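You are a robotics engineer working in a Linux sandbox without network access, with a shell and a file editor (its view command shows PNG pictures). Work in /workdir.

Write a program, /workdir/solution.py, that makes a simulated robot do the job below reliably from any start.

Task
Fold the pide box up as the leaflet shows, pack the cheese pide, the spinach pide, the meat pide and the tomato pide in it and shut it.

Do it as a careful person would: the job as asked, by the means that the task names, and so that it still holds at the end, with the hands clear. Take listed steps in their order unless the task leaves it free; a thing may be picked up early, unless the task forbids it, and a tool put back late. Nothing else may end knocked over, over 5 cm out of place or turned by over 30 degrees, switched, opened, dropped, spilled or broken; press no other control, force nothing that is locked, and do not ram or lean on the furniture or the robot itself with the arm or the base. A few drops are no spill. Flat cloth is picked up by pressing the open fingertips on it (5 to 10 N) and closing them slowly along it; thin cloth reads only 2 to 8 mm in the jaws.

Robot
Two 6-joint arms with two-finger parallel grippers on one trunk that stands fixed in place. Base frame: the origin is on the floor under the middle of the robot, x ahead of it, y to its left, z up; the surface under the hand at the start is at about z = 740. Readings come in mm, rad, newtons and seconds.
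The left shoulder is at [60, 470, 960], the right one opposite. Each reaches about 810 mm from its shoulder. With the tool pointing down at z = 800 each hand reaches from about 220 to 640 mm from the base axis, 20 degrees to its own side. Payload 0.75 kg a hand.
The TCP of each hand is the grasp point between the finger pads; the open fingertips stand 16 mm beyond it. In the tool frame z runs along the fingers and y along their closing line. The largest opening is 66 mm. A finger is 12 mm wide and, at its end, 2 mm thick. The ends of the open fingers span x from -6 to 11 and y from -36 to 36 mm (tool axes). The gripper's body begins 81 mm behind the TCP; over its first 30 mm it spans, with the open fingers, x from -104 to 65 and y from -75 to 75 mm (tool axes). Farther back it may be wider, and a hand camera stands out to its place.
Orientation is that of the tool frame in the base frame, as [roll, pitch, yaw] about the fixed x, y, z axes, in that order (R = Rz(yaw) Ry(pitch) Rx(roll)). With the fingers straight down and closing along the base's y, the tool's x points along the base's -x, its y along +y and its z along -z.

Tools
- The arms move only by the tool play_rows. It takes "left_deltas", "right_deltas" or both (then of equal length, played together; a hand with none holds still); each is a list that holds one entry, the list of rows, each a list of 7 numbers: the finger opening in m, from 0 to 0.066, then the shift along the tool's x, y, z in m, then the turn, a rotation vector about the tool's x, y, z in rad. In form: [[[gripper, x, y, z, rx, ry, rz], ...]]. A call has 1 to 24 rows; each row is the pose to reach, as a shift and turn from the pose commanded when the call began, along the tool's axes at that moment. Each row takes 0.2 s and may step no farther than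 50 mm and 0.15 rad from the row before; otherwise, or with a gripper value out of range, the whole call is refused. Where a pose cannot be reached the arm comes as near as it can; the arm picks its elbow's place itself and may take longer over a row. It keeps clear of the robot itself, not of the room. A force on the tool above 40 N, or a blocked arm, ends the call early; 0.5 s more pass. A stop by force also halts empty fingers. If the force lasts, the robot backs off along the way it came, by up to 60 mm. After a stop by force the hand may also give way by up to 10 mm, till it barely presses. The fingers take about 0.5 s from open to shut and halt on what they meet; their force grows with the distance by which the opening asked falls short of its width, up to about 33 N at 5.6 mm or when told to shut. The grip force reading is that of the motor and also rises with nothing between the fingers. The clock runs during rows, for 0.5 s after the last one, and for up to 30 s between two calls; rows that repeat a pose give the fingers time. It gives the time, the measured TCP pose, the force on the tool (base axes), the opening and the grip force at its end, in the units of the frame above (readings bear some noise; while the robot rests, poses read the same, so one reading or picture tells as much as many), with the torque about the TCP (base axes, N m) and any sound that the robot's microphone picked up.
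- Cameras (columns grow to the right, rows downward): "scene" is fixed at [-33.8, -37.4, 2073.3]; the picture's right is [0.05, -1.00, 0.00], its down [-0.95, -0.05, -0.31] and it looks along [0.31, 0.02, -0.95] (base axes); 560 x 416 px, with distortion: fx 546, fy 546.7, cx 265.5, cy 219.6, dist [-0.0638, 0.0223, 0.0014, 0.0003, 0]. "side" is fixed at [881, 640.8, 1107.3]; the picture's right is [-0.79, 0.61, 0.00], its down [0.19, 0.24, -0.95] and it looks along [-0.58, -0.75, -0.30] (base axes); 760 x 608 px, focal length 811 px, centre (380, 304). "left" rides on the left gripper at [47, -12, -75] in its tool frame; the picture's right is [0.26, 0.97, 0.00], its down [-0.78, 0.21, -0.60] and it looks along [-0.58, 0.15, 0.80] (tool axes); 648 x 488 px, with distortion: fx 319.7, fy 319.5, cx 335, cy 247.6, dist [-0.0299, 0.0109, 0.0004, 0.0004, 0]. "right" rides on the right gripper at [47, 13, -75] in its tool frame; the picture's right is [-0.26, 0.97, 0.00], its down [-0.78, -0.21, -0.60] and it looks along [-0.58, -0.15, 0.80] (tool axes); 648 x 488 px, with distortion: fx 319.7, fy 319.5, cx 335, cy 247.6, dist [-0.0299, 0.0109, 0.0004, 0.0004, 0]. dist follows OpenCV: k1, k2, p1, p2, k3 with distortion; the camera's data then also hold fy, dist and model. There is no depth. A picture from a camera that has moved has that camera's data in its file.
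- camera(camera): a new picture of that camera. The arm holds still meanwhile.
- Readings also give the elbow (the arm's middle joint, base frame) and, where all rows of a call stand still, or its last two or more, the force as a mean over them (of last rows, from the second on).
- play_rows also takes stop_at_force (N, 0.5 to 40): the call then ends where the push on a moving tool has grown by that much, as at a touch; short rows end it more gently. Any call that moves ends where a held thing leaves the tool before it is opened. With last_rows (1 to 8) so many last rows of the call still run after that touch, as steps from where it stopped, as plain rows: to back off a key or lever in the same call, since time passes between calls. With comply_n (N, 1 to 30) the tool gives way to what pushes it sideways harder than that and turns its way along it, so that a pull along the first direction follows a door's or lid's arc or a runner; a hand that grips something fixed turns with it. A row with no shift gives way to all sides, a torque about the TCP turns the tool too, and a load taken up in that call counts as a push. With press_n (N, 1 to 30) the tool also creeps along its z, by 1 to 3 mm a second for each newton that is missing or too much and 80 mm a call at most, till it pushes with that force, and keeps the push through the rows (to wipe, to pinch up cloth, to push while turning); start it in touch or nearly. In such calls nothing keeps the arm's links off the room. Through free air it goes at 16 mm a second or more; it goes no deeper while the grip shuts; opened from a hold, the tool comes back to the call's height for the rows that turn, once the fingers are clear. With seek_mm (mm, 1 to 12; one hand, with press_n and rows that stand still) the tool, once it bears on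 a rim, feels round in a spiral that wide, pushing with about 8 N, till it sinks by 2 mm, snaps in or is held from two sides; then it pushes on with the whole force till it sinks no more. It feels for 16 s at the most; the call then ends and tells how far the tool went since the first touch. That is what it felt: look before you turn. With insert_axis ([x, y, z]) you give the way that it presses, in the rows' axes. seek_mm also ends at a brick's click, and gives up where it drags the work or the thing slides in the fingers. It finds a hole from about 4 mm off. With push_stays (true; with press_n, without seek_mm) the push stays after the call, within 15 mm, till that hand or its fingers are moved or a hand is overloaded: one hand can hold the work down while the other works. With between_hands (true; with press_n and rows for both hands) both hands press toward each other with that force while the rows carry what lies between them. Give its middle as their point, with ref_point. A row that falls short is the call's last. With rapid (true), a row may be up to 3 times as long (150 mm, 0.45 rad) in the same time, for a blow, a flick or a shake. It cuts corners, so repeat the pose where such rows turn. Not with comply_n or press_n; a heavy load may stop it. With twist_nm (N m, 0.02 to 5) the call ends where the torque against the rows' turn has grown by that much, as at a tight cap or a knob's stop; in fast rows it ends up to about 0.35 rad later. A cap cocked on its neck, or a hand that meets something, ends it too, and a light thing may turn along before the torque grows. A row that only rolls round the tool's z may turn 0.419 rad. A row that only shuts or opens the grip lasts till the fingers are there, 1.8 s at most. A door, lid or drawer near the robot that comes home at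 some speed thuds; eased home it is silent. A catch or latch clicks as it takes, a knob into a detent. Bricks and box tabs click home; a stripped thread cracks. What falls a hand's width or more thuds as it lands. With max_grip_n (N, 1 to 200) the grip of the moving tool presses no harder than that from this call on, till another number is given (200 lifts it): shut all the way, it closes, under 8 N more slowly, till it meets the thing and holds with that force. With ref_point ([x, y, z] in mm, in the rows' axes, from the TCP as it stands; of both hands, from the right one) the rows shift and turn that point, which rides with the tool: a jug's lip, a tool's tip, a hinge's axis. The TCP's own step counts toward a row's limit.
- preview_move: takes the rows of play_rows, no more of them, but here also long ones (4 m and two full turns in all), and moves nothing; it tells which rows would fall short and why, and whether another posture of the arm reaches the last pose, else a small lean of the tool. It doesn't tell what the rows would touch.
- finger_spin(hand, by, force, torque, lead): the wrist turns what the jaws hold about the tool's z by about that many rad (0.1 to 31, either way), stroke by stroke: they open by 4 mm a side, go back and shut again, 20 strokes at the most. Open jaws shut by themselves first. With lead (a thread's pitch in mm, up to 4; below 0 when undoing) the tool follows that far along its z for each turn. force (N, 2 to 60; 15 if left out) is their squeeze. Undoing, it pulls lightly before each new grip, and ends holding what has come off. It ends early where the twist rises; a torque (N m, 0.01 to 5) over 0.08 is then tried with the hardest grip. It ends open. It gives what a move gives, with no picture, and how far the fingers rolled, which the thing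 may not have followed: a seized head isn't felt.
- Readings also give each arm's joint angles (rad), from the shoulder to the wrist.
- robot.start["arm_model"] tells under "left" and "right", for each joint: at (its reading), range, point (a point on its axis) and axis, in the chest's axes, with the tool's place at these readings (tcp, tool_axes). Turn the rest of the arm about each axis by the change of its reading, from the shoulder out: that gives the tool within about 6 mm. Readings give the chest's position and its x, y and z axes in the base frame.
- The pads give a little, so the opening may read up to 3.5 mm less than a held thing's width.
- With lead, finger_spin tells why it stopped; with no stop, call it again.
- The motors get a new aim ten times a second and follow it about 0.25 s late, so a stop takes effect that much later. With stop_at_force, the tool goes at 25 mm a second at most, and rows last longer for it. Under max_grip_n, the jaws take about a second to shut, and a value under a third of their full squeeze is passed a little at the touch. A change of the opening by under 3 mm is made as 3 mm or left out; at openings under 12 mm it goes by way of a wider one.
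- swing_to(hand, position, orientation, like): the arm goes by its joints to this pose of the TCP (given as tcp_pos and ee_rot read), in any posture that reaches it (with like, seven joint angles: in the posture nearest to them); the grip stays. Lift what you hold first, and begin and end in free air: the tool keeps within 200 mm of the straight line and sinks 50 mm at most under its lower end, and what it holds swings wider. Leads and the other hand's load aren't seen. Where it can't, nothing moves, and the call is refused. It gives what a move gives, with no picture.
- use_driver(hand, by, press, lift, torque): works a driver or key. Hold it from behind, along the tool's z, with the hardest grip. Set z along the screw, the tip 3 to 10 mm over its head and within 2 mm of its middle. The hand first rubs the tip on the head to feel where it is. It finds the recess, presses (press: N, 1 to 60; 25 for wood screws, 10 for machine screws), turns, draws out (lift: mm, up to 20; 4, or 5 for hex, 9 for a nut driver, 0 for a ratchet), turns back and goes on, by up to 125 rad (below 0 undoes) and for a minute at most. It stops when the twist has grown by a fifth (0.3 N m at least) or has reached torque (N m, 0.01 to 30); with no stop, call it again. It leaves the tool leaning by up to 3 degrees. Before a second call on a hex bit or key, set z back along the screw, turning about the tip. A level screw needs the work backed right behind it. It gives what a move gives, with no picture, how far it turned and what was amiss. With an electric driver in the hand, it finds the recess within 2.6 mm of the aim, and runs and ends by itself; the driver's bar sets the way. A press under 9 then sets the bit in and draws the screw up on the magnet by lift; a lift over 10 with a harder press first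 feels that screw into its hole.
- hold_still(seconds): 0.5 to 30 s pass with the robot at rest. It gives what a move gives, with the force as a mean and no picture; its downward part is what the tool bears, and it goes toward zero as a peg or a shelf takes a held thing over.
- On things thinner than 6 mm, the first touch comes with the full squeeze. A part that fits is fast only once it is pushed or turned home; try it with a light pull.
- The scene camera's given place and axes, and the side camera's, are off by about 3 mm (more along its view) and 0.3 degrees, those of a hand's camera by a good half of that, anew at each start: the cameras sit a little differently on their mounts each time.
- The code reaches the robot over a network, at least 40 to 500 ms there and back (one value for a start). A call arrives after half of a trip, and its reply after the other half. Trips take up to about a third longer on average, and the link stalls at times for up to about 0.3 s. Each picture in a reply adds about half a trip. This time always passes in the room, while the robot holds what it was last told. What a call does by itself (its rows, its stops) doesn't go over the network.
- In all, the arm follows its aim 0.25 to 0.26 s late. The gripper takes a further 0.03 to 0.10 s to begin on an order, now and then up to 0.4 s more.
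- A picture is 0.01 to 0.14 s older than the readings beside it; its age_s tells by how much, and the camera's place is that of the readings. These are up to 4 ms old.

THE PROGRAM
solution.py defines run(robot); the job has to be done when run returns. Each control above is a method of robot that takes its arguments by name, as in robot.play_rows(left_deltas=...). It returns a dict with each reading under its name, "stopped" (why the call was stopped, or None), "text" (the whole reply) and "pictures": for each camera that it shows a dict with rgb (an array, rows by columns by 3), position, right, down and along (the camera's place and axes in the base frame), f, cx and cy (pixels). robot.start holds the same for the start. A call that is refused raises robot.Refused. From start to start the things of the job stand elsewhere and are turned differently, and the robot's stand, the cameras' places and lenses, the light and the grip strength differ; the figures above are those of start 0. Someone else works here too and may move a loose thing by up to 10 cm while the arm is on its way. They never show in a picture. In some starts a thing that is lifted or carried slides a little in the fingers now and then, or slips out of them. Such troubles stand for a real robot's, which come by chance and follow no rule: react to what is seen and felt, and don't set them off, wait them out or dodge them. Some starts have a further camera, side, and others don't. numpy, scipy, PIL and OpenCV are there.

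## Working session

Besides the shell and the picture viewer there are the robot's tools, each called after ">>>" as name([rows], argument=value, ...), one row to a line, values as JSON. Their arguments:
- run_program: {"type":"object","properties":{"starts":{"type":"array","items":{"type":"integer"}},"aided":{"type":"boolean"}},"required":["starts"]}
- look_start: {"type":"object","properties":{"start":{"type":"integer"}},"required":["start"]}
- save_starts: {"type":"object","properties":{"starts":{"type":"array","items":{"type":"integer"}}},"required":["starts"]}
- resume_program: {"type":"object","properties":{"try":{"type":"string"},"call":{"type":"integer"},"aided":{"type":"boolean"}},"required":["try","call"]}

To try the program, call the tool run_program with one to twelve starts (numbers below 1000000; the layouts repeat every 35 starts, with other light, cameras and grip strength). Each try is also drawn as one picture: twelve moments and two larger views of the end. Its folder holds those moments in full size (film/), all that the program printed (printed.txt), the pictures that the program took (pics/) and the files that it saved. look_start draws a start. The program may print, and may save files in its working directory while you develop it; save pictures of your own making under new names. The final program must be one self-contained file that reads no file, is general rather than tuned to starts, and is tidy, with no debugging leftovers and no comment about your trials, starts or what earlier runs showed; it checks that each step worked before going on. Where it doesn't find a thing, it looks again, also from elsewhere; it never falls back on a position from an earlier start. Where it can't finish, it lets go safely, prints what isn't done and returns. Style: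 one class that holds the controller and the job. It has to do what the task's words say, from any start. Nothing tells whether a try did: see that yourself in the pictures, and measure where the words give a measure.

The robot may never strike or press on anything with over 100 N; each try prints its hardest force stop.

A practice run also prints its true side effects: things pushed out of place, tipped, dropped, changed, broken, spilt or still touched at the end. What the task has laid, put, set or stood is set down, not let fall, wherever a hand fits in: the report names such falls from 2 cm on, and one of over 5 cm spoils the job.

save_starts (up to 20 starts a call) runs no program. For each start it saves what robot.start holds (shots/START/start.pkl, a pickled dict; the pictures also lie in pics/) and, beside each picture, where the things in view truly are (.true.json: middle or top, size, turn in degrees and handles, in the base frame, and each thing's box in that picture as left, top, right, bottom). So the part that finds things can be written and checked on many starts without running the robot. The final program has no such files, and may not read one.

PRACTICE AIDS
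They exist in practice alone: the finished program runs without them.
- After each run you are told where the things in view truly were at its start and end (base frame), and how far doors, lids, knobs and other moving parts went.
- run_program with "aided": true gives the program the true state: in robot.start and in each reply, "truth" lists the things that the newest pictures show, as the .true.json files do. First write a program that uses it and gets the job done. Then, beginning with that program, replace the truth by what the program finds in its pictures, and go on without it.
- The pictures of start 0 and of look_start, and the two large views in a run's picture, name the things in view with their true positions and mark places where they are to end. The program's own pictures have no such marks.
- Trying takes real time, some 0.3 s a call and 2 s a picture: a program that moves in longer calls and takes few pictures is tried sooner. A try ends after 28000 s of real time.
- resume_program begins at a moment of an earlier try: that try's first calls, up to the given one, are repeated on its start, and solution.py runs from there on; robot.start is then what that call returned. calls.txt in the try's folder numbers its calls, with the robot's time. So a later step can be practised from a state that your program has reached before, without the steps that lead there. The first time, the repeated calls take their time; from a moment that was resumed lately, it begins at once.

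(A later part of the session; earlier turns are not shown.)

```bash
cd /workdir/dev2 && sed -n 470,660p job.py
```

```text
        self.look(hand, 20, 15)
        self.move(hand, [held(first, 40, 35), held(first, 40)], 20, free=True)
        self.move(hand, [held(angle, 13) for angle in steps(first - 8, 56, 8)] + [held(56)], spin=8.3, rest=1)
        self.check_pinch(hand, ear)
        self.move(hand, [held(angle) for angle in steps(56, 160, 8)], spin=8.3)
        self.wait(8)
        self.check_pinch(hand, ear)
        self.move(hand, [held(angle) for angle in steps(160, 88, 8)] + [held(88, 16, height) for height in (0, 0, 60)], spin=8.3)
        self.loosen(2, 1)
        self.lift(hand, 40, 66)
        self.confirm(hand, {ear: 89})

    def raise_lid(self):
        """Lifts the lid by its flap till the back wall stands against the ears, and lets it sink back."""
        hand, depth = 'left', 24
        self.creasing = ('back wall',)

        def behind(angle, back=0):
            tool = tilted(np.interp(angle, (37, 62), (-35, -10)))
            tip = spot('flap', {'back wall': angle, 'flap': 18}, 0, extent('flap')[2] - depth, -CARD / 2)
            return self.waypoint(tip - back * tool[:, 2], tool, 50, 1)
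        if self.folds()['back wall'] > 28:
            return
        self.fly(hand, self.waypoint((0, 300, 130), tilted(-15), 66))
        self.hold_base()
        self.prise(hand, 'flap', 0, 0, 50)
        self.mark('prised flap')  #dev
        self.scoop(hand, 'flap', 0, 0, depth, pinch=False)
        self.peek()  #dev
        self.move(hand, [behind(angle) for angle in steps(37, 98, 5)], 20)
        self.wait(10)
        self.status(hand, 1, 'lid up'); self.peek()  #dev
        self.move(hand, [behind(angle) for angle in steps(98, 36, 5)] + [behind(36, 60)], 20)
        self.expect('lid', 0, 1)
        self.expect('flap', 21, 4)
        self.lift(hand, 20, 66)
        self.confirm(hand, {'back wall': 42}, 32)
        self.look('scene')

    def lid_slope(self):
        return self.folds()['back wall'] + 0.75 * self.folds()['lid']

    def leave_lid(self, hand, angles):
        """Draws the hand away from a part of the lid and looks whether that has stayed folded."""
        self.expect('back wall', self.folds()['back wall'], 6)
        self.expect('lid', 0, 1)
        self.expect('flap', 0, 5)
        self.loosen(1.5, 1)
        self.lift(hand, 30, 66)
        self.confirm(hand, angles, 22)
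        self.look('scene', span=7)

    def fold_wing(self, side):
        wing = named(side, 'wing')
        self.creasing = (wing,)
        self.hold_base()
        if self.folds()[wing] < 55:
            self.turn_wing(side, wing)
            self.mark('turned ' + wing)  #dev
        self.press_wing(side, wing)

    def turn_wing(self, side, wing):
        """Takes a wing of the open lid by its front corner and turns it in."""
        hand, lid, slope = 'left', self.folds()['lid'], self.lid_slope()

        def folds(raised, turned=0):
            flex = lid + np.clip((raised - slope) / 5, 0, 6)
            return {'back wall': raised - 0.75 * flex, 'lid': flex, wing: turned}

        def held(raised, turned, swung, opening=0, back=0):
            axes, (cos, sin) = placed(wing, folds(raised, turned))[1], cos_sin(swung)
            tool = aligned(-side * axes[:, 2], axes @ vec(side * sin, cos, 0))
            return self.waypoint(spot(wing, folds(raised, turned), 135 * side, 266) + (6 - back) * tool[:, 2], tool, opening)

        def under(raised, opening, back=0):
            tool = self.box_frame()[1].T @ held(64, 0, -10)[1]
            edge = spot(wing, folds(raised), 135 * side, 280, -CARD / 2)
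            return self.waypoint(edge + (np.interp(raised - slope, (-4, 10), (11, 20)) - back) * tool[:, 2], tool, opening, side)
        self.fly(hand, under(slope - 4, 66, 66))
        self.look(hand)
        slope = self.lid_slope()
        self.move(hand, [under(slope - 4, 66)], 20, free=True)
        self.move(hand, [under(raised, np.interp(raised, (slope, 64), (50, 16))) for raised in steps(slope - 4, 64, 5)]
                  + [held(64, 0, -10)] * 2, 20, rest=2, max_grip_n=16)
        self.check_pinch(hand, wing)
        self.move(hand, [held(64 - turned / 15, turned, np.interp(turned, (0, 136), (-10, 50))) for turned in steps(0, 136, 8)],
                  spin=8.3)
        self.move(hand, [held(55, 144, 52)], rest=3, max_grip_n=200)
        self.check_pinch(hand, wing)
        self.move(hand, [held(np.interp(turned, (76, 144), (slope + 4, 55)), turned, 52) for turned in steps(144, 76, 8)]
                  + [held(slope + 4, 76, 52, 18, back) for back in (0, 0, 60)], 25, 8.3)
        self.leave_lid(hand, {wing: 73})

    def press_wing(self, side, wing):
        """Squeezes a wing against the lid, since it springs back a long way and has to clear the side wall."""
        hand, rest = 'left', self.folds()[wing]

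        def astride(turned, opening=None, back=0, reach=None, sunk=0):
            folds, reach = {**self.folds(), wing: turned}, reach or np.interp(turned, (80, 130), (29, 34))
            upper, lower = (spot(panel, folds, side * (107 + k * reach), 262, -CARD / 2) for panel, k in ((wing, 1), ('lid', -1)))
            _, along, across = placed('lid', folds)[1].T
            tool = aligned(lower - upper, along)
            return self.waypoint((upper + lower) / 2 - tool @ vec(7 * side, 0, back) - sunk * across, tool,
                                 np.linalg.norm(upper - lower) - 2 if opening is None else opening)
        self.fly(hand, astride(rest, 66, 95, 20, 9))
        self.look(hand)
        self.move(hand, [astride(rest, 66, back, 20, sunk) for back, sunk in ((95, 9), (60, 9), (0, 0))] + [astride(rest, 66)],
                  20, free=True)
        self.move(hand, [astride(turned) for turned in steps(rest - 8, 160, 8)] + [astride(170, 0)], rest=4)
        self.check_pinch(hand, wing)
        self.move(hand, [astride(turned, 0.8 * (175 - turned)) for turned in steps(170, 90, 10)]
                  + [astride(90, 66, back, 20) for back in (0, 90)], 25)
        self.loosen(0, 2.5)
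        self.leave_lid(hand, {wing: 95})

    def fold_flap(self):
        """Pinches the flap of the open lid and creases it."""
        hand, lid, slope = 'left', self.folds()['lid'], self.lid_slope()
        self.creasing = ('flap',)

        def held(raised, turned, opening=0, back=0):
            folds, tool = {'back wall': raised - 0.75 * lid, 'lid': lid, 'flap': turned}, tilted(raised + lid / 4 + turned - 90)
            return self.waypoint(spot('flap', folds, 0, extent('flap')[2] - 19) - back * tool[:, 2], tool, opening)
        self.hold_base()
        self.expect('flap', self.folds()['flap'], 12)
        self.fly(hand, held(slope, 18, 66, 75))
        self.look(hand, span=22)
        slope = self.lid_slope()
        self.move(hand, [held(slope, 18, 66)], 20, free=True)
        self.move(hand, [held(slope, 18)], rest=1)
        self.check_pinch(hand, 'flap')
        self.move(hand, [held(slope + t * (28 - slope), 18 + 92 * t) for t in steps(0, 1, 0.08)], rest=2)
        self.check_pinch(hand, 'flap')
        self.move(hand, [held(28 + t * (slope - 28), 110 - 55 * t) for t in steps(0, 1, 0.15)]
                  + [held(slope, 55, 30, back) for back in (0, 0, 50)])
        self.leave_lid(hand, {'flap': 58})
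        self.lift('right', 90, 66)
        self.holding = None
        self.look('right')

    def shut_lid(self):
        self.creasing = ('back wall', 'lid')
        self.clear_view()
        if not self.stands(SHUT):
            self.tuck_in()
        self.press_shut()
        self.park(*HANDS)
        self.loosen(4, 2)
        for crease in ('flap', 'near wing', 'far wing'):
            self.expect(crease, 90, 2)
        self.judge(self.picture('scene'), (SHUT, SPRUNG_OPEN, {'back wall': 70, 'lid': 65}), 7)
        self.require(self.stands(SHUT), 'it has sprung open')

    def tuck_in(self):
        """Pushes the lid over from behind and leads its flap down behind the front wall along the other hand's fingers."""
        lid, ajar = self.folds()['lid'], 161.5
        slope = self.folds()['back wall'] + lid

        def folds(angle, flap=0):
            wall = min(89, angle - lid - np.clip((angle - slope) / 5, 0, 9))
            return {'back wall': wall, 'lid': angle - wall, 'flap': flap}

        def behind(angle, back=0):
            reach = np.interp(angle, (66, 88, 98, 112, 135), (147, 110, 70, 52, 48))
            tip = spot('lid', folds(angle), 0, extent('lid')[0] + reach, -CARD / 2)
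            tool = tilted(np.interp(angle, (88, 112, 150), (-60, -48, -30)))
            moment = np.interp(angle, (slope, slope + 50, ajar, 168, 176), (0, 200, 200, 500, 1100))
            push = placed('lid', folds(angle))[1][:, 2] * moment / reach - vec(0, np.interp(angle, (90, 110), (0, 2)), 0)
            return self.waypoint(tip - back * tool[:, 2], tool, np.interp(angle, (150, 158, 162), (66, 59, 62)), -1, push)

        def guiding(y, z, tilt, push=0, x=0):
            return self.waypoint((x, y, z), tilted(tilt), 0, push=(0, push, 0))

        def tucking(flap):
            _, y, z = spot('flap', folds(ajar, flap), 0, extent('flap')[2], -CARD / 2)
            return guiding(y - 2, max(z - 14, 56), np.interp(flap, (55, 105), (12, 27)), np.interp(flap, (50, 70), (0, 4)))

        def entered():
            return self.fingertip('left', -1)[2] < 58.5
        self.fly('right', guiding(-110, 100, 55))
        self.check_place()
        self.move('right', [guiding(-82, 64, 55)], 20, free=True)
        self.move('right', [self.waypoint((0, -82, 52), tilted(55), 0, push=-14 * UP)], 4)
        self.status('right', 0, 'on wall')  #dev
        position, *others = behind(slope - 8, 45)
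        self.fly('left', (position + 70 * UP, *others))
        self.move('left', [behind(slope - 8, 45), behind(slope - 8)], 25, free=True)
        for first, last in ((slope - 8, 142), (142, ajar)):
            self.move('left', [behind(angle) for angle in steps(first, last, 4)], 15, rest=1)
            self.status('left', -1, 'lid down'); self.peek()  #dev
            self.require(self.pose('left')[0][2] - self.goal('left')[0][2] < 6.5, 'a wing has caught on a wall')
```

>>> run_program(starts=[75,76,77,78,79,80,81,82,83,84,85,86])

```text
start 75: the program ran to its end; ended at 911 s after 448 calls; force stops 0; side effects: none; picture: runs/085_start75/film.png
truly, at the start (base frame, mm): pide box middle [292.0, -11.0, 741.0], turned -13.0 degrees; cheese pide middle [537.0, 264.0, 763.0], turned -87.0 degrees; pide box inside top [292.0, -9.0, 743.0], turned -13.0 degrees; spinach pide middle [536.0, 110.0, 762.0], turned -92.0 degrees; meat pide middle [535.0, -44.0, 762.0], turned -88.0 degrees; tomato pide middle [534.0, -197.0, 763.0], turned -93.0 degrees; mosaic lamp shade middle [370.0, 750.0, 799.0], turned -90.0 degrees; pide box front wall middle [268.0, -119.0, 741.0], turned to -0.0 degrees (shut 90.0, open 0.0); pide box wall top middle [262.0, -146.0, 741.0], turned to -0.0 degrees (shut 90.0, open 0.0); brass shade ring middle [300.0, 870.0, 747.0], turned -90.0 degrees; pide box inner wall middle [256.0, -172.0, 741.0], turned to -0.0 degrees (shut 90.0, open 0.0); pide box right front ear middle [400.0, -150.0, 741.0], turned to -0.0 degrees (shut 90.0, open 0.0); pide box left front ear middle [135.0, -91.0, 741.0], turned to -0.0 degrees (shut 90.0, open 0.0); pide box right side middle [424.0, -40.0, 741.0], turned to 0.0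 degrees (shut 90.0, open 0.0); pide box left side middle [160.0, 19.0, 741.0], turned to 0.0 degrees (shut 90.0, open 0.0); pide box back wall middle [316.0, 97.0, 741.0], turned to -0.0 degrees (shut 90.0, open 0.0)
truly, at the end (base frame, mm): pide box middle [348.0, -3.0, 741.0], turned 3.0 degrees; cheese pide middle [421.0, 5.0, 754.0], turned -87.0 degrees; pide box inside top [348.0, -1.0, 743.0], turned 3.0 degrees; spinach pide middle [274.0, 2.0, 753.0], turned -88.0 degrees; meat pide middle [377.0, -1.0, 753.0], turned -89.0 degrees; tomato pide middle [325.0, -6.0, 754.0], turned -90.0 degrees; pide box wall top middle [352.0, -86.0, 790.0], turned to 86.7 degrees (shut 90.0, open 0.0); pide box front wall middle [352.0, -90.0, 766.0], turned to 89.4 degrees (shut 90.0, open 0.0); pide box inner wall middle [352.0, -83.0, 766.0], turned to 92.5 degrees (shut 90.0, open 0.0); pide box lid flap middle [352.0, -78.0, 770.0], turned to 87.0 degrees (shut 90.0, open 0.0); mosaic lamp shade middle [370.0, 750.0, 799.0], turned -90.0 degrees; pide box right front ear middle [434.0, -82.0, 765.0], turned to 89.6 degrees (shut 90.0, open 0.0); pide box back wall middle [344.0, 85.0, 766.0], turned to 87.3 degrees (shut 90.0, open 0.0); pide box left back ear middle [260.0, 76.0, 765.0], turned to 89.5 degrees (shut 90.0, open 0.0); pide box left side middle [237.0, -8.0, 766.0], turned to 91.2 degrees (shut 90.0, open 0.0); pide box left lid wing middle [242.0, -4.0, 771.0], turned to 92.2 degrees (shut 90.0, open 0.0)
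truly, parts that move: pide box front wall turns from 90 (shut) to 0 (open) degrees: -0 at the start, -0.2 to 90.7 on the way, 89.4 at the end; pide box wall top turns from 90 (shut) to 0 (open) degrees: -0 at the start, -0.7 to 90.5 on the way, 86.7 at the end; pide box inner wall turns from 90 (shut) to 0 (open) degrees: -0 at the start, -0.1 to 123.8 on the way, 92.5 at the end; pide box right front ear turns from 90 (shut) to 0 (open) degrees: -0 at the start, -21.6 to 154.8 on the way, 89.6 at the end; pide box left front ear turns from 90 (shut) to 0 (open) degrees: -0 at the start, -22.3 to 157.4 on the way, 89.6 at the end; pide box right side turns from 90 (shut) to 0 (open) degrees: 0 at the start, -0.1 to 143.6 on the way, 91.2 at the end; pide box left side turns from 90 (shut) to 0 (open) degrees: 0 at the start, 0 to 143.5 on the way, 91.2 at the end; pide box back wall turns from 90 (shut) to 0 (open) degrees: -0 at the start, -0.7 to 90.6 on the way, 87.3 at the end
The box is folded, packed and shut.

start 76: the program ran to its end; ended at 932 s after 467 calls; force stops 0; side effects: none; picture: runs/085_start76/film.png
truly, at the start (base frame, mm): pide box middle [383.0, -133.0, 741.0], turned 22.0 degrees; cheese pide middle [588.0, 212.0, 763.0], turned -83.0 degrees; pide box inside top [383.0, -131.0, 743.0], turned 22.0 degrees; spinach pide middle [600.0, 58.0, 762.0], turned -88.0 degrees; meat pide middle [612.0, -96.0, 762.0], turned -84.0 degrees; tomato pide middle [624.0, -249.0, 763.0], turned -89.0 degrees; pide box lid middle [301.0, 67.0, 741.0], turned to -0.0 degrees (shut 90.0, open 0.0); pide box right lid wing middle [416.0, 118.0, 741.0], turned to 0.0 degrees (shut 90.0, open 0.0); pide box lid flap middle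 [262.0, 160.0, 741.0], turned to 0.0 degrees (shut 90.0, open 0.0); pide box left side middle [258.0, -185.0, 741.0], turned to 0.0 degrees (shut 90.0, open 0.0); pide box back wall middle [341.0, -31.0, 741.0], turned to -0.0 degrees (shut 90.0, open 0.0); pide box right back ear middle [466.0, 21.0, 741.0], turned to 0.0 degrees (shut 90.0, open 0.0); pide box left front ear middle [301.0, -289.0, 741.0], turned to -0.0 degrees (shut 90.0, open 0.0); pide box left lid wing middle [183.0, 22.0, 741.0], turned to 0.0 degrees (shut 90.0, open 0.0); pide box left back ear middle [216.0, -83.0, 741.0], turned to 0.0 degrees (shut 90.0, open 0.0); pide box front wall middle [425.0, -235.0, 741.0], turned to -0.0 degrees (shut 90.0, open 0.0)
truly, at the end (base frame, mm): pide box middle [352.0, -8.0, 741.0], turned 2.0 degrees; cheese pide middle [426.0, -3.0, 754.0], turned -89.0 degrees; pide box inside top [352.0, -6.0, 743.0], turned 2.0 degrees; spinach pide middle [278.0, -4.0, 753.0], turned -89.0 degrees; meat pide middle [384.0, -4.0, 753.0], turned -87.0 degrees; tomato pide middle [330.0, -5.0, 754.0], turned -90.0 degrees; pide box wall top middle [355.0, -91.0, 790.0], turned to 87.6 degrees (shut 90.0, open 0.0); pide box left front ear middle [274.0, -94.0, 765.0], turned to 89.6 degrees (shut 90.0, open 0.0); pide box front wall middle [356.0, -95.0, 766.0], turned to 89.4 degrees (shut 90.0, open 0.0); pide box inner wall middle [355.0, -88.0, 766.0], turned to 91.8 degrees (shut 90.0, open 0.0); pide box lid flap middle [355.0, -83.0, 773.0], turned to 87.6 degrees (shut 90.0, open 0.0); pide box right front ear middle [437.0, -88.0, 765.0], turned to 89.6 degrees (shut 90.0, open 0.0); pide box left lid wing middle [246.0, -8.0, 772.0], turned to 91.6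 degrees (shut 90.0, open 0.0); pide box left side middle [241.0, -12.0, 766.0], turned to 91.3 degrees (shut 90.0, open 0.0); pide box left back ear middle [265.0, 72.0, 765.0], turned to 89.5 degrees (shut 90.0, open 0.0); pide box back wall middle [349.0, 80.0, 766.0], turned to 87.3 degrees (shut 90.0, open 0.0)
truly, parts that move: pide box lid turns from 90 (shut) to 0 (open) degrees: -0 at the start, -0.7 to 91.7 on the way, 91.6 at the end; pide box right lid wing turns from 90 (shut) to 0 (open) degrees: 0 at the start, 0 to 172 on the way, 92.1 at the end; pide box lid flap turns from 90 (shut) to 0 (open) degrees: 0 at the start, -16 to 109.9 on the way, 87.6 at the end; pide box left side turns from 90 (shut) to 0 (open) degrees: 0 at the start, -0.1 to 143.9 on the way, 91.3 at the end; pide box back wall turns from 90 (shut) to 0 (open) degrees: -0 at the start, -1 to 90.6 on the way, 87.3 at the end; pide box right back ear turns from 90 (shut) to 0 (open) degrees: 0 at the start, -21.9 to 151.3 on the way, 89.5 at the end; pide box left front ear turns from 90 (shut) to 0 (open) degrees: -0 at the start, -22.7 to 157.4 on the way, 89.6 at the end; pide box left lid wing turns from 90 (shut) to 0 (open) degrees: 0 at the start, 0 to 172 on the way, 91.6 at the end
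The box is folded, packed and shut.

start 77: the program ran to its end; ended at 938 s after 427 calls; force stops 0; side effects: none; picture: runs/085_start77/film.png
truly, at the start (base frame, mm): pide box middle [297.0, -1.0, 741.0], turned 11.0 degrees; cheese pide middle [517.0, 278.0, 763.0], turned -87.0 degrees; pide box inside top [297.0, 1.0, 743.0], turned 11.0 degrees; spinach pide middle [517.0, 124.0, 762.0], turned -92.0 degrees; meat pide middle [518.0, -30.0, 762.0], turned -88.0 degrees; tomato pide middle [518.0, -184.0, 763.0], turned -93.0 degrees; pide box right lid wing middle [378.0, 239.0, 741.0], turned to 0.0 degrees (shut 90.0, open 0.0); pide box front wall middle [318.0, -109.0, 741.0], turned to -0.0 degrees (shut 90.0, open 0.0); pide box wall top middle [324.0, -136.0, 741.0], turned to -0.0 degrees (shut 90.0, open 0.0); pide box lid middle [256.0, 212.0, 741.0], turned to 0.0 degrees (shut 90.0, open 0.0); pide box right back ear middle [409.0, 134.0, 741.0], turned to 0.0 degrees (shut 90.0, open 0.0); pide box inner wall middle [329.0, -163.0, 741.0], turned to -0.0 degrees (shut 90.0, open 0.0); pide box right front ear middle [452.0, -85.0, 741.0], turned to -0.0 degrees (shut 90.0, open 0.0); pide box back wall middle [276.0, 108.0, 741.0], turned to -0.0 degrees (shut 90.0, open 0.0); pide box lid flap middle [236.0, 311.0, 741.0], turned to 0.0 degrees (shut 90.0, open 0.0); pide box right side middle [430.0, 25.0, 741.0], turned to 0.0 degrees (shut 90.0, open 0.0)
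truly, at the end (base frame, mm): pide box middle [334.0, -12.0, 741.0], turned -1.0 degrees; cheese pide middle [405.0, -10.0, 754.0], turned -92.0 degrees; pide box inside top [334.0, -10.0, 743.0], turned -1.0 degrees; spinach pide middle [258.0, -5.0, 753.0], turned -91.0 degrees; meat pide middle [363.0, -8.0, 753.0], turned -92.0 degrees; tomato pide middle [313.0, -9.0, 754.0], turned -91.0 degrees; mosaic lamp shade middle [370.0, 700.0, 799.0], turned -90.0 degrees; pide box wall top middle [333.0, -96.0, 790.0], turned to 86.6 degrees (shut 90.0, open 0.0); pide box left front ear middle [251.0, -95.0, 765.0], turned to 89.6 degrees (shut 90.0, open 0.0); pide box front wall middle [333.0, -99.0, 766.0], turned to 89.4 degrees (shut 90.0, open 0.0); pide box inner wall middle [333.0, -92.0, 766.0], turned to 92.6 degrees (shut 90.0, open 0.0); pide box lid flap middle [333.0, -87.0, 764.0], turned to 85.2 degrees (shut 90.0, open 0.0); pide box back wall middle [334.0, 76.0, 766.0], turned to 87.5 degrees (shut 90.0, open 0.0); pide box left side middle [223.0, -11.0, 766.0], turned to 91.2 degrees (shut 90.0, open 0.0); pide box lid middle [334.0, -5.0, 787.0], turned to 94.5 degrees (shut 90.0, open 0.0)
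truly, parts that move: pide box right lid wing turns from 90 (shut) to 0 (open) degrees: 0 at the start, 0 to 172 on the way, 92.7 at the end; pide box front wall turns from 90 (shut) to 0 (open) degrees: -0 at the start, -0.2 to 90.8 on the way, 89.4 at the end; pide box wall top turns from 90 (shut) to 0 (open) degrees: -0 at the start, -0.7 to 90.7 on the way, 86.6 at the end; pide box lid turns from 90 (shut) to 0 (open) degrees: 0 at the start, -0.9 to 94.5 on the way, 94.5 at the end; pide box right back ear turns from 90 (shut) to 0 (open) degrees: 0 at the start, -22.6 to 148.1 on the way, 89.5 at the end; pide box inner wall turns from 90 (shut) to 0 (open) degrees: -0 at the start, -0 to 123.7 on the way, 92.6 at the end; pide box right front ear turns from 90 (shut) to 0 (open) degrees: -0 at the start, -22.2 to 154.3 on the way, 89.6 at the end; pide box back wall turns from 90 (shut) to 0 (open) degrees: -0 at the start, -0.7 to 90.6 on the way, 87.5 at the end
The box is folded, packed and shut.

start 78: the program ran to its end; ended at 824 s after 427 calls; force stops 0; side effects: none; picture: runs/085_start78/film.png
truly, at the start (base frame, mm): pide box middle [324.0, -119.0, 741.0], turned 16.0 degrees; cheese pide middle [562.0, 243.0, 763.0], turned -85.0 degrees; pide box inside top [323.0, -117.0, 743.0], turned 16.0 degrees; spinach pide middle [569.0, 90.0, 762.0], turned -90.0 degrees; meat pide middle [575.0, -64.0, 762.0], turned -86.0 degrees; tomato pide middle [581.0, -218.0, 763.0], turned -91.0 degrees; pide box front wall middle [353.0, -225.0, 741.0], turned to -0.0 degrees (shut 90.0, open 0.0); pide box wall top middle [361.0, -252.0, 741.0], turned to -0.0 degrees (shut 90.0, open 0.0); pide box inner wall middle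 [368.0, -278.0, 741.0], turned to -0.0 degrees (shut 90.0, open 0.0); pide box right lid wing middle [386.0, 126.0, 741.0], turned to 0.0 degrees (shut 90.0, open 0.0); pide box lid middle [266.0, 90.0, 741.0], turned to 0.0 degrees (shut 90.0, open 0.0); pide box right front ear middle [484.0, -191.0, 741.0], turned to -0.0 degrees (shut 90.0, open 0.0); pide box right side middle [454.0, -82.0, 741.0], turned to 0.0 degrees (shut 90.0, open 0.0); pide box lid flap middle [239.0, 187.0, 741.0], turned to 0.0 degrees (shut 90.0, open 0.0); pide box right back ear middle [425.0, 24.0, 741.0], turned to 0.0 degrees (shut 90.0, open 0.0); pide box back wall middle [294.0, -12.0, 741.0], turned to -0.0 degrees (shut 90.0, open 0.0)
truly, at the end (base frame, mm): pide box middle [337.0, -7.0, 741.0], turned 2.0 degrees; cheese pide middle [411.0, 1.0, 754.0], turned -90.0 degrees; pide box inside top [337.0, -5.0, 743.0], turned 2.0 degrees; spinach pide middle [261.0, -2.0, 753.0], turned -89.0 degrees; meat pide middle [368.0, -2.0, 753.0], turned -89.0 degrees; tomato pide middle [314.0, -3.0, 754.0], turned -89.0 degrees; pide box wall top middle [339.0, -90.0, 790.0], turned to 86.6 degrees (shut 90.0, open 0.0); mosaic lamp shade middle [420.0, 700.0, 799.0], turned -90.0 degrees; pide box left front ear middle [258.0, -93.0, 765.0], turned to 89.6 degrees (shut 90.0, open 0.0); pide box front wall middle [339.0, -94.0, 766.0], turned to 89.4 degrees (shut 90.0, open 0.0); pide box inner wall middle [339.0, -86.0, 766.0], turned to 92.6 degrees (shut 90.0, open 0.0); pide box lid flap middle [339.0, -82.0, 768.0], turned to 86.6 degrees (shut 90.0, open 0.0); pide box right front ear middle [421.0, -88.0, 765.0], turned to 89.6 degrees (shut 90.0, open 0.0); pide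 box back wall middle [334.0, 81.0, 766.0], turned to 87.4 degrees (shut 90.0, open 0.0); pide box left side middle [226.0, -10.0, 766.0], turned to 91.3 degrees (shut 90.0, open 0.0); pide box left back ear middle [250.0, 74.0, 765.0], turned to 89.5 degrees (shut 90.0, open 0.0)
truly, parts that move: pide box front wall turns from 90 (shut) to 0 (open) degrees: -0 at the start, -0.3 to 90.7 on the way, 89.4 at the end; pide box wall top turns from 90 (shut) to 0 (open) degrees: -0 at the start, -0.6 to 90.3 on the way, 86.6 at the end; pide box inner wall turns from 90 (shut) to 0 (open) degrees: -0 at the start, -0 to 123.2 on the way, 92.6 at the end; pide box right lid wing turns from 90 (shut) to 0 (open) degrees: 0 at the start, 0 to 172 on the way, 91.7 at the end; pide box lid turns from 90 (shut) to 0 (open) degrees: 0 at the start, -0.7 to 93.2 on the way, 93.1 at the end; pide box right front ear turns from 90 (shut) to 0 (open) degrees: -0 at the start, -22.2 to 154.7 on the way, 89.6 at the end; pide box right side turns from 90 (shut) to 0 (open) degrees: 0 at the start, -0.1 to 143.7 on the way, 91.3 at the end; pide box lid flap turns from 90 (shut) to 0 (open) degrees: 0 at the start, -14.2 to 109 on the way, 86.6 at the end
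The box is folded, packed and shut.

start 79: the program ran to its end; ended at 837 s after 445 calls; force stops 0; side effects: none; picture: runs/085_start79/film.png
truly, at the start (base frame, mm): pide box middle [331.0, -30.0, 741.0], turned 15.0 degrees; cheese pide middle [574.0, 198.0, 763.0], turned -87.0 degrees; pide box inside top [330.0, -28.0, 743.0], turned 15.0 degrees; spinach pide middle [575.0, 44.0, 762.0], turned -92.0 degrees; meat pide middle [576.0, -110.0, 762.0], turned -88.0 degrees; tomato pide middle [577.0, -264.0, 763.0], turned -93.0 degrees; pide box front wall middle [359.0, -137.0, 741.0], turned to -0.0 degrees (shut 90.0, open 0.0); pide box wall top middle [366.0, -163.0, 741.0], turned to -0.0 degrees (shut 90.0, open 0.0); pide box inner wall middle [373.0, -189.0, 741.0], turned to -0.0 degrees (shut 90.0, open 0.0); pide box left front ear middle [228.0, -173.0, 741.0], turned to -0.0 degrees (shut 90.0, open 0.0); pide box lid middle [276.0, 180.0, 741.0], turned to 0.0 degrees (shut 90.0, open 0.0); pide box back wall middle [303.0, 78.0, 741.0], turned to -0.0 degrees (shut 90.0, open 0.0); pide box left side middle [200.0, -64.0, 741.0], turned to 0.0 degrees (shut 90.0, open 0.0); pide box right lid wing middle [397.0, 215.0, 741.0], turned to 0.0 degrees (shut 90.0, open 0.0); pide box right back ear middle [434.0, 111.0, 741.0], turned to 0.0 degrees (shut 90.0, open 0.0); pide box right front ear middle [490.0, -104.0, 741.0], turned to -0.0 degrees (shut 90.0, open 0.0)
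truly, at the end (base frame, mm): pide box middle [331.0, -11.0, 741.0], turned -1.0 degrees; cheese pide middle [405.0, -9.0, 754.0], turned -91.0 degrees; pide box inside top [331.0, -10.0, 743.0], turned -1.0 degrees; spinach pide middle [258.0, -1.0, 753.0], turned -92.0 degrees; meat pide middle [363.0, -10.0, 753.0], turned -91.0 degrees; tomato pide middle [310.0, -11.0, 754.0], turned -92.0 degrees; mosaic lamp shade middle [420.0, 600.0, 799.0], turned -90.0 degrees; pide box wall top middle [329.0, -95.0, 790.0], turned to 85.2 degrees (shut 90.0, open 0.0); pide box front wall middle [329.0, -98.0, 766.0], turned to 89.4 degrees (shut 90.0, open 0.0); pide box left front ear middle [247.0, -93.0, 765.0], turned to 89.6 degrees (shut 90.0, open 0.0); pide box inner wall middle [329.0, -91.0, 767.0], turned to 94.2 degrees (shut 90.0, open 0.0); pide box lid flap middle [329.0, -87.0, 763.0], turned to 84.6 degrees (shut 90.0, open 0.0); brass shade ring middle [350.0, 720.0, 747.0], turned -90.0 degrees; pide box right front ear middle [410.0, -97.0, 765.0], turned to 89.6 degrees (shut 90.0, open 0.0); pide box left back ear middle [249.0, 74.0, 765.0], turned to 89.5 degrees (shut 90.0, open 0.0); pide box back wall middle [333.0, 76.0, 766.0], turned to 87.5 degrees (shut 90.0, open 0.0)
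truly, parts that move: pide box front wall turns from 90 (shut) to 0 (open) degrees: -0 at the start, -0.2 to 90.6 on the way, 89.4 at the end; pide box wall top turns from 90 (shut) to 0 (open) degrees: -0 at the start, -0.7 to 90.1 on the way, 85.2 at the end; pide box inner wall turns from 90 (shut) to 0 (open) degrees: -0 at the start, -0 to 124 on the way, 94.2 at the end; pide box left front ear turns from 90 (shut) to 0 (open) degrees: -0 at the start, -21.7 to 157.3 on the way, 89.6 at the end; pide box lid turns from 90 (shut) to 0 (open) degrees: 0 at the start, -1 to 94.8 on the way, 94.7 at the end; pide box back wall turns from 90 (shut) to 0 (open) degrees: -0 at the start, -0.8 to 90.7 on the way, 87.5 at the end; pide box left side turns from 90 (shut) to 0 (open) degrees: 0 at the start, 0 to 144.1 on the way, 91.3 at the end; pide box right lid wing turns from 90 (shut) to 0 (open) degrees: 0 at the start, 0 to 172 on the way, 91.3 at the end
The box is folded, packed and shut.

start 80: the program ran to its end; ended at 858 s after 420 calls; force stops 0; side effects: none; picture: runs/085_start80/film.png
truly, at the start (base frame, mm): pide box middle [263.0, -67.0, 741.0], turned -14.0 degrees; cheese pide middle [528.0, 271.0, 763.0], turned -90.0 degrees; pide box inside top [263.0, -65.0, 743.0], turned -14.0 degrees; spinach pide middle [521.0, 117.0, 762.0], turned -95.0 degrees; meat pide middle [514.0, -37.0, 762.0], turned -91.0 degrees; tomato pide middle [507.0, -191.0, 763.0], turned -96.0 degrees; pide box lid flap middle [342.0, 240.0, 741.0], turned to 0.0 degrees (shut 90.0, open 0.0); pide box right side middle [394.0, -101.0, 741.0], turned to 0.0 degrees (shut 90.0, open 0.0); pide box right front ear middle [366.0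, -210.0, 741.0], turned to -0.0 degrees (shut 90.0, open 0.0); pide box lid middle [317.0, 142.0, 741.0], turned to 0.0 degrees (shut 90.0, open 0.0); pide box right lid wing middle [439.0, 114.0, 741.0], turned to 0.0 degrees (shut 90.0, open 0.0); pide box front wall middle [235.0, -174.0, 741.0], turned to -0.0 degrees (shut 90.0, open 0.0); pide box right back ear middle [422.0, 6.0, 741.0], turned to 0.0 degrees (shut 90.0, open 0.0); pide box wall top middle [228.0, -201.0, 741.0], turned to -0.0 degrees (shut 90.0, open 0.0); pide box inner wall middle [222.0, -227.0, 741.0], turned to -0.0 degrees (shut 90.0, open 0.0); pide box back wall middle [291.0, 40.0, 741.0], turned to -0.0 degrees (shut 90.0, open 0.0)
truly, at the end (base frame, mm): pide box middle [354.0, -18.0, 741.0], turned 3.0 degrees; cheese pide middle [427.0, -9.0, 754.0], turned -90.0 degrees; pide box inside top [354.0, -16.0, 743.0], turned 3.0 degrees; spinach pide middle [281.0, -14.0, 753.0], turned -87.0 degrees; meat pide middle [385.0, -12.0, 753.0], turned -88.0 degrees; tomato pide middle [333.0, -18.0, 754.0], turned -87.0 degrees; mosaic lamp shade middle [370.0, 700.0, 799.0], turned -90.0 degrees; pide box wall top middle [358.0, -101.0, 790.0], turned to 86.1 degrees (shut 90.0, open 0.0); pide box front wall middle [358.0, -104.0, 766.0], turned to 89.4 degrees (shut 90.0, open 0.0); pide box inner wall middle [358.0, -97.0, 766.0], turned to 93.0 degrees (shut 90.0, open 0.0); pide box lid flap middle [358.0, -93.0, 772.0], turned to 87.4 degrees (shut 90.0, open 0.0); pide box right front ear middle [440.0, -97.0, 765.0], turned to 89.6 degrees (shut 90.0, open 0.0); pide box left side middle [243.0, -23.0, 766.0], turned to 91.2 degrees (shut 90.0, open 0.0); pide box left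 lid wing middle [248.0, -19.0, 772.0], turned to 92.1 degrees (shut 90.0, open 0.0); pide box lid middle [354.0, -11.0, 790.0], turned to 92.0 degrees (shut 90.0, open 0.0)
truly, parts that move: pide box lid flap turns from 90 (shut) to 0 (open) degrees: 0 at the start, -17.6 to 108.8 on the way, 87.4 at the end; pide box right side turns from 90 (shut) to 0 (open) degrees: 0 at the start, -0.1 to 143.8 on the way, 91.3 at the end; pide box right front ear turns from 90 (shut) to 0 (open) degrees: -0 at the start, -21.9 to 154.8 on the way, 89.6 at the end; pide box lid turns from 90 (shut) to 0 (open) degrees: 0 at the start, -1.9 to 92.1 on the way, 92 at the end; pide box right lid wing turns from 90 (shut) to 0 (open) degrees: 0 at the start, 0 to 172 on the way, 91.8 at the end; pide box front wall turns from 90 (shut) to 0 (open) degrees: -0 at the start, -0.3 to 90.6 on the way, 89.4 at the end; pide box right back ear turns from 90 (shut) to 0 (open) degrees: 0 at the start, -21.5 to 148.6 on the way, 89.5 at the end; pide box wall top turns from 90 (shut) to 0 (open) degrees: -0 at the start, -0.5 to 91 on the way, 86.1 at the end
The box is folded, packed and shut.

start 81: the program ran to its end; ended at 935 s after 425 calls; force stops 0; side effects: none; picture: runs/085_start81/film.png
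truly, at the start (base frame, mm): pide box middle [301.0, -54.0, 741.0], turned 16.0 degrees; cheese pide middle [529.0, 235.0, 763.0], turned -87.0 degrees; pide box inside top [301.0, -52.0, 743.0], turned 16.0 degrees; spinach pide middle [530.0, 81.0, 762.0], turned -92.0 degrees; meat pide middle [530.0, -73.0, 762.0], turned -88.0 degrees; tomato pide middle [531.0, -227.0, 763.0], turned -93.0 degrees; pide box front wall middle [333.0, -160.0, 741.0], turned to -0.0 degrees (shut 90.0, open 0.0); pide box wall top middle [340.0, -186.0, 741.0], turned to -0.0 degrees (shut 90.0, open 0.0); pide box right front ear middle [463.0, -124.0, 741.0], turned to -0.0 degrees (shut 90.0, open 0.0); pide box inner wall middle [348.0, -212.0, 741.0], turned to -0.0 degrees (shut 90.0, open 0.0); pide box right side middle [432.0, -16.0, 741.0], turned to 0.0 degrees (shut 90.0, open 0.0); pide box left front ear middle [203.0, -200.0, 741.0], turned to -0.0 degrees (shut 90.0, open 0.0); pide board middle [530.0, 4.0, 746.0], turned -90.0 degrees; pide box right lid wing middle [360.0, 192.0, 741.0], turned to 0.0 degrees (shut 90.0, open 0.0); pide box left side middle [171.0, -92.0, 741.0], turned to 0.0 degrees (shut 90.0, open 0.0); pide box lid middle [241.0, 154.0, 741.0], turned to 0.0 degrees (shut 90.0, open 0.0)
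truly, at the end (base frame, mm): pide box middle [334.0, -7.0, 741.0], turned 3.0 degrees; cheese pide middle [409.0, -2.0, 754.0], turned -89.0 degrees; pide box inside top [334.0, -6.0, 743.0], turned 3.0 degrees; spinach pide middle [261.0, -4.0, 753.0], turned -88.0 degrees; meat pide middle [367.0, -4.0, 753.0], turned -89.0 degrees; tomato pide middle [312.0, -9.0, 754.0], turned -89.0 degrees; mosaic lamp shade middle [370.0, 700.0, 799.0], turned -90.0 degrees; pide box wall top middle [339.0, -91.0, 790.0], turned to 87.1 degrees (shut 90.0, open 0.0); pide box left front ear middle [257.0, -95.0, 765.0], turned to 89.6 degrees (shut 90.0, open 0.0); pide box front wall middle [339.0, -94.0, 766.0], turned to 89.4 degrees (shut 90.0, open 0.0); pide box lid flap middle [339.0, -83.0, 773.0], turned to 87.8 degrees (shut 90.0, open 0.0); pide box inner wall middle [339.0, -87.0, 766.0], turned to 92.1 degrees (shut 90.0, open 0.0); pide box left side middle [223.0, -14.0, 766.0], turned to 91.1 degrees (shut 90.0, open 0.0); pide box lid middle [334.0, 0.0, 791.0], turned to 91.6 degrees (shut 90.0, open 0.0)
truly, parts that move: pide box front wall turns from 90 (shut) to 0 (open) degrees: -0 at the start, -0.3 to 91.5 on the way, 89.4 at the end; pide box wall top turns from 90 (shut) to 0 (open) degrees: -0 at the start, -0.1 to 90.9 on the way, 87.1 at the end; pide box right front ear turns from 90 (shut) to 0 (open) degrees: -0 at the start, -22.4 to 154.3 on the way, 89.6 at the end; pide box inner wall turns from 90 (shut) to 0 (open) degrees: -0 at the start, -0 to 123.6 on the way, 92.1 at the end; pide box right side turns from 90 (shut) to 0 (open) degrees: 0 at the start, -0.1 to 143.9 on the way, 91.3 at the end; pide box left front ear turns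 from 90 (shut) to 0 (open) degrees: -0 at the start, -22.2 to 158.1 on the way, 89.6 at the end; pide box right lid wing turns from 90 (shut) to 0 (open) degrees: 0 at the start, 0 to 172 on the way, 93 at the end; pide box left side turns from 90 (shut) to 0 (open) degrees: 0 at the start, -0.1 to 143.3 on the way, 91.1 at the end
Could not fold the far back ear: the box has been moved
The box is folded, packed and shut.

start 82: the program ran to its end; ended at 844 s after 428 calls; force stops 0; side effects: none; picture: runs/085_start82/film.png
truly, at the start (base frame, mm): pide box middle [311.0, 27.0, 741.0], turned 30.0 degrees; cheese pide middle [548.0, 225.0, 763.0], turned -84.0 degrees; pide box inside top [310.0, 28.0, 743.0], turned 30.0 degrees; spinach pide middle [556.0, 71.0, 762.0], turned -89.0 degrees; meat pide middle [563.0, -83.0, 762.0], turned -85.0 degrees; tomato pide middle [571.0, -236.0, 763.0], turned -90.0 degrees; pide box back wall middle [256.0, 123.0, 741.0], turned to -0.0 degrees (shut 90.0, open 0.0); pide box right back ear middle [373.0, 190.0, 741.0], turned to 0.0 degrees (shut 90.0, open 0.0); pide box right side middle [429.0, 95.0, 741.0], turned to 0.0 degrees (shut 90.0, open 0.0); pide box lid middle [202.0, 214.0, 741.0], turned to 0.0 degrees (shut 90.0, open 0.0); pide box right lid wing middle [309.0, 280.0, 741.0], turned to 0.0 degrees (shut 90.0, open 0.0); pide box front wall middle [367.0, -69.0, 741.0], turned to -0.0 degrees (shut 90.0, open 0.0); pide box right front ear middle [485.0, -2.0, 741.0], turned to -0.0 degrees (shut 90.0, open 0.0); pide box left back ear middle [139.0, 54.0, 741.0], turned to 0.0 degrees (shut 90.0, open 0.0); pide box left side middle [194.0, -41.0, 741.0], turned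 to 0.0 degrees (shut 90.0, open 0.0); pide box wall top middle [381.0, -92.0, 741.0], turned to -0.0 degrees (shut 90.0, open 0.0)
truly, at the end (base frame, mm): pide box middle [329.0, -9.0, 741.0], turned 1.0 degrees; cheese pide middle [404.0, -4.0, 754.0], turned -90.0 degrees; pide box inside top [329.0, -7.0, 743.0], turned 1.0 degrees; spinach pide middle [256.0, -5.0, 753.0], turned -90.0 degrees; meat pide middle [362.0, -7.0, 753.0], turned -91.0 degrees; tomato pide middle [310.0, -10.0, 754.0], turned -91.0 degrees; pide box wall top middle [331.0, -92.0, 790.0], turned to 85.4 degrees (shut 90.0, open 0.0); pide box left front ear middle [249.0, -94.0, 765.0], turned to 89.6 degrees (shut 90.0, open 0.0); pide box front wall middle [331.0, -95.0, 766.0], turned to 89.4 degrees (shut 90.0, open 0.0); pide box inner wall middle [331.0, -88.0, 767.0], turned to 93.7 degrees (shut 90.0, open 0.0); pide box lid flap middle [330.0, -84.0, 763.0], turned to 84.9 degrees (shut 90.0, open 0.0); pide box right front ear middle [412.0, -90.0, 765.0], turned to 89.6 degrees (shut 90.0, open 0.0); mosaic lamp shade middle [420.0, 750.0, 799.0], turned -90.0 degrees; pide box back wall middle [327.0, 79.0, 766.0], turned to 87.5 degrees (shut 90.0, open 0.0); pide box left side middle [218.0, -11.0, 766.0], turned to 91.2 degrees (shut 90.0, open 0.0); pide box left back ear middle [243.0, 73.0, 765.0], turned to 89.5 degrees (shut 90.0, open 0.0)
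truly, parts that move: pide box back wall turns from 90 (shut) to 0 (open) degrees: -0 at the start, -0.8 to 90.5 on the way, 87.5 at the end; pide box right back ear turns from 90 (shut) to 0 (open) degrees: 0 at the start, -18.9 to 146.9 on the way, 89.5 at the end; pide box right side turns from 90 (shut) to 0 (open) degrees: 0 at the start, 0 to 142.8 on the way, 91.2 at the end; pide box lid turns from 90 (shut) to 0 (open) degrees: 0 at the start, -0.5 to 94.8 on the way, 94.8 at the end; pide box right lid wing turns from 90 (shut) to 0 (open) degrees: 0 at the start, 0 to 172 on the way, 91.7 at the end; pide box front wall turns from 90 (shut) to 0 (open) degrees: -0 at the start, -0.3 to 90.6 on the way, 89.4 at the end; pide box right front ear turns from 90 (shut) to 0 (open) degrees: -0 at the start, -22.2 to 154.1 on the way, 89.6 at the end; pide box left back ear turns from 90 (shut) to 0 (open) degrees: 0 at the start, -1.2 to 153.3 on the way, 89.5 at the end
The box is folded, packed and shut.

start 83: the program ran to its end; ended at 984 s after 442 calls; force stops 0; side effects: none; picture: runs/085_start83/film.png
truly, at the start (base frame, mm): pide box middle [278.0, -167.0, 741.0], turned -14.0 degrees; cheese pide middle [522.0, 75.0, 763.0], turned -86.0 degrees; pide box inside top [278.0, -165.0, 743.0], turned -14.0 degrees; spinach pide middle [525.0, -79.0, 762.0], turned -91.0 degrees; meat pide middle [529.0, -233.0, 762.0], turned -87.0 degrees; tomato pide middle [533.0, -387.0, 763.0], turned -92.0 degrees; pide box right front ear middle [381.0, -310.0, 741.0], turned to -0.0 degrees (shut 90.0, open 0.0); pide box inner wall middle [237.0, -327.0, 741.0], turned to -0.0 degrees (shut 90.0, open 0.0); pide box wall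 top middle [244.0, -301.0, 741.0], turned to -0.0 degrees (shut 90.0, open 0.0); pide box front wall middle [250.0, -274.0, 741.0], turned to -0.0 degrees (shut 90.0, open 0.0); pide box lid middle [332.0, 42.0, 741.0], turned to 0.0 degrees (shut 90.0, open 0.0); pide box left lid wing middle [211.0, 77.0, 741.0], turned to 0.0 degrees (shut 90.0, open 0.0); pide box back wall middle [306.0, -60.0, 741.0], turned to -0.0 degrees (shut 90.0, open 0.0); pide box right side middle [409.0, -201.0, 741.0], turned to 0.0 degrees (shut 90.0, open 0.0); pide box lid flap middle [357.0, 140.0, 741.0], turned to 0.0 degrees (shut 90.0, open 0.0); pide box left back ear middle [174.0, -27.0, 741.0], turned to 0.0 degrees (shut 90.0, open 0.0)
truly, at the end (base frame, mm): pide box middle [342.0, -5.0, 741.0], turned 2.0 degrees; cheese pide middle [415.0, 4.0, 754.0], turned -89.0 degrees; pide box inside top [342.0, -4.0, 743.0], turned 2.0 degrees; spinach pide middle [265.0, -2.0, 753.0], turned -89.0 degrees; meat pide middle [373.0, -1.0, 753.0], turned -88.0 degrees; tomato pide middle [320.0, -9.0, 754.0], turned -89.0 degrees; pide box wall top middle [345.0, -89.0, 790.0], turned to 86.4 degrees (shut 90.0, open 0.0); pide box front wall middle [345.0, -92.0, 766.0], turned to 89.4 degrees (shut 90.0, open 0.0); pide box inner wall middle [345.0, -85.0, 766.0], turned to 92.7 degrees (shut 90.0, open 0.0); pide box lid flap middle [344.0, -80.0, 763.0], turned to 84.9 degrees (shut 90.0, open 0.0); pide box right front ear middle [427.0, -86.0, 765.0], turned to 89.6 degrees (shut 90.0, open 0.0); pide board middle [527.0, -156.0, 746.0], turned -89.0 degrees; pide box back wall middle [339.0, 82.0, 766.0], turned to 87.5 degrees (shut 90.0, open 0.0); pide box left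 back ear middle [255.0, 75.0, 765.0], turned to 89.5 degrees (shut 90.0, open 0.0); pide box left side middle [231.0, -9.0, 766.0], turned to 91.1 degrees (shut 90.0, open 0.0)
truly, parts that move: pide box right front ear turns from 90 (shut) to 0 (open) degrees: -0 at the start, -21.4 to 154.8 on the way, 89.6 at the end; pide box inner wall turns from 90 (shut) to 0 (open) degrees: -0 at the start, -0 to 123.4 on the way, 92.7 at the end; pide box wall top turns from 90 (shut) to 0 (open) degrees: -0 at the start, -0.2 to 91.2 on the way, 86.4 at the end; pide box front wall turns from 90 (shut) to 0 (open) degrees: -0 at the start, -0.3 to 91 on the way, 89.4 at the end; pide box lid turns from 90 (shut) to 0 (open) degrees: 0 at the start, -0.7 to 94.8 on the way, 94.8 at the end; pide box left lid wing turns from 90 (shut) to 0 (open) degrees: 0 at the start, 0 to 172 on the way, 93.6 at the end; pide box back wall turns from 90 (shut) to 0 (open) degrees: -0 at the start, -1.1 to 90.6 on the way, 87.5 at the end; pide box right side turns from 90 (shut) to 0 (open) degrees: 0 at the start, 0 to 143.3 on the way, 91.2 at the end
The box is folded, packed and shut.

start 84: the program ran to its end; ended at 962 s after 518 calls; force stops 2, the hardest at 41 N; side effects: none; picture: runs/085_start84/film.png
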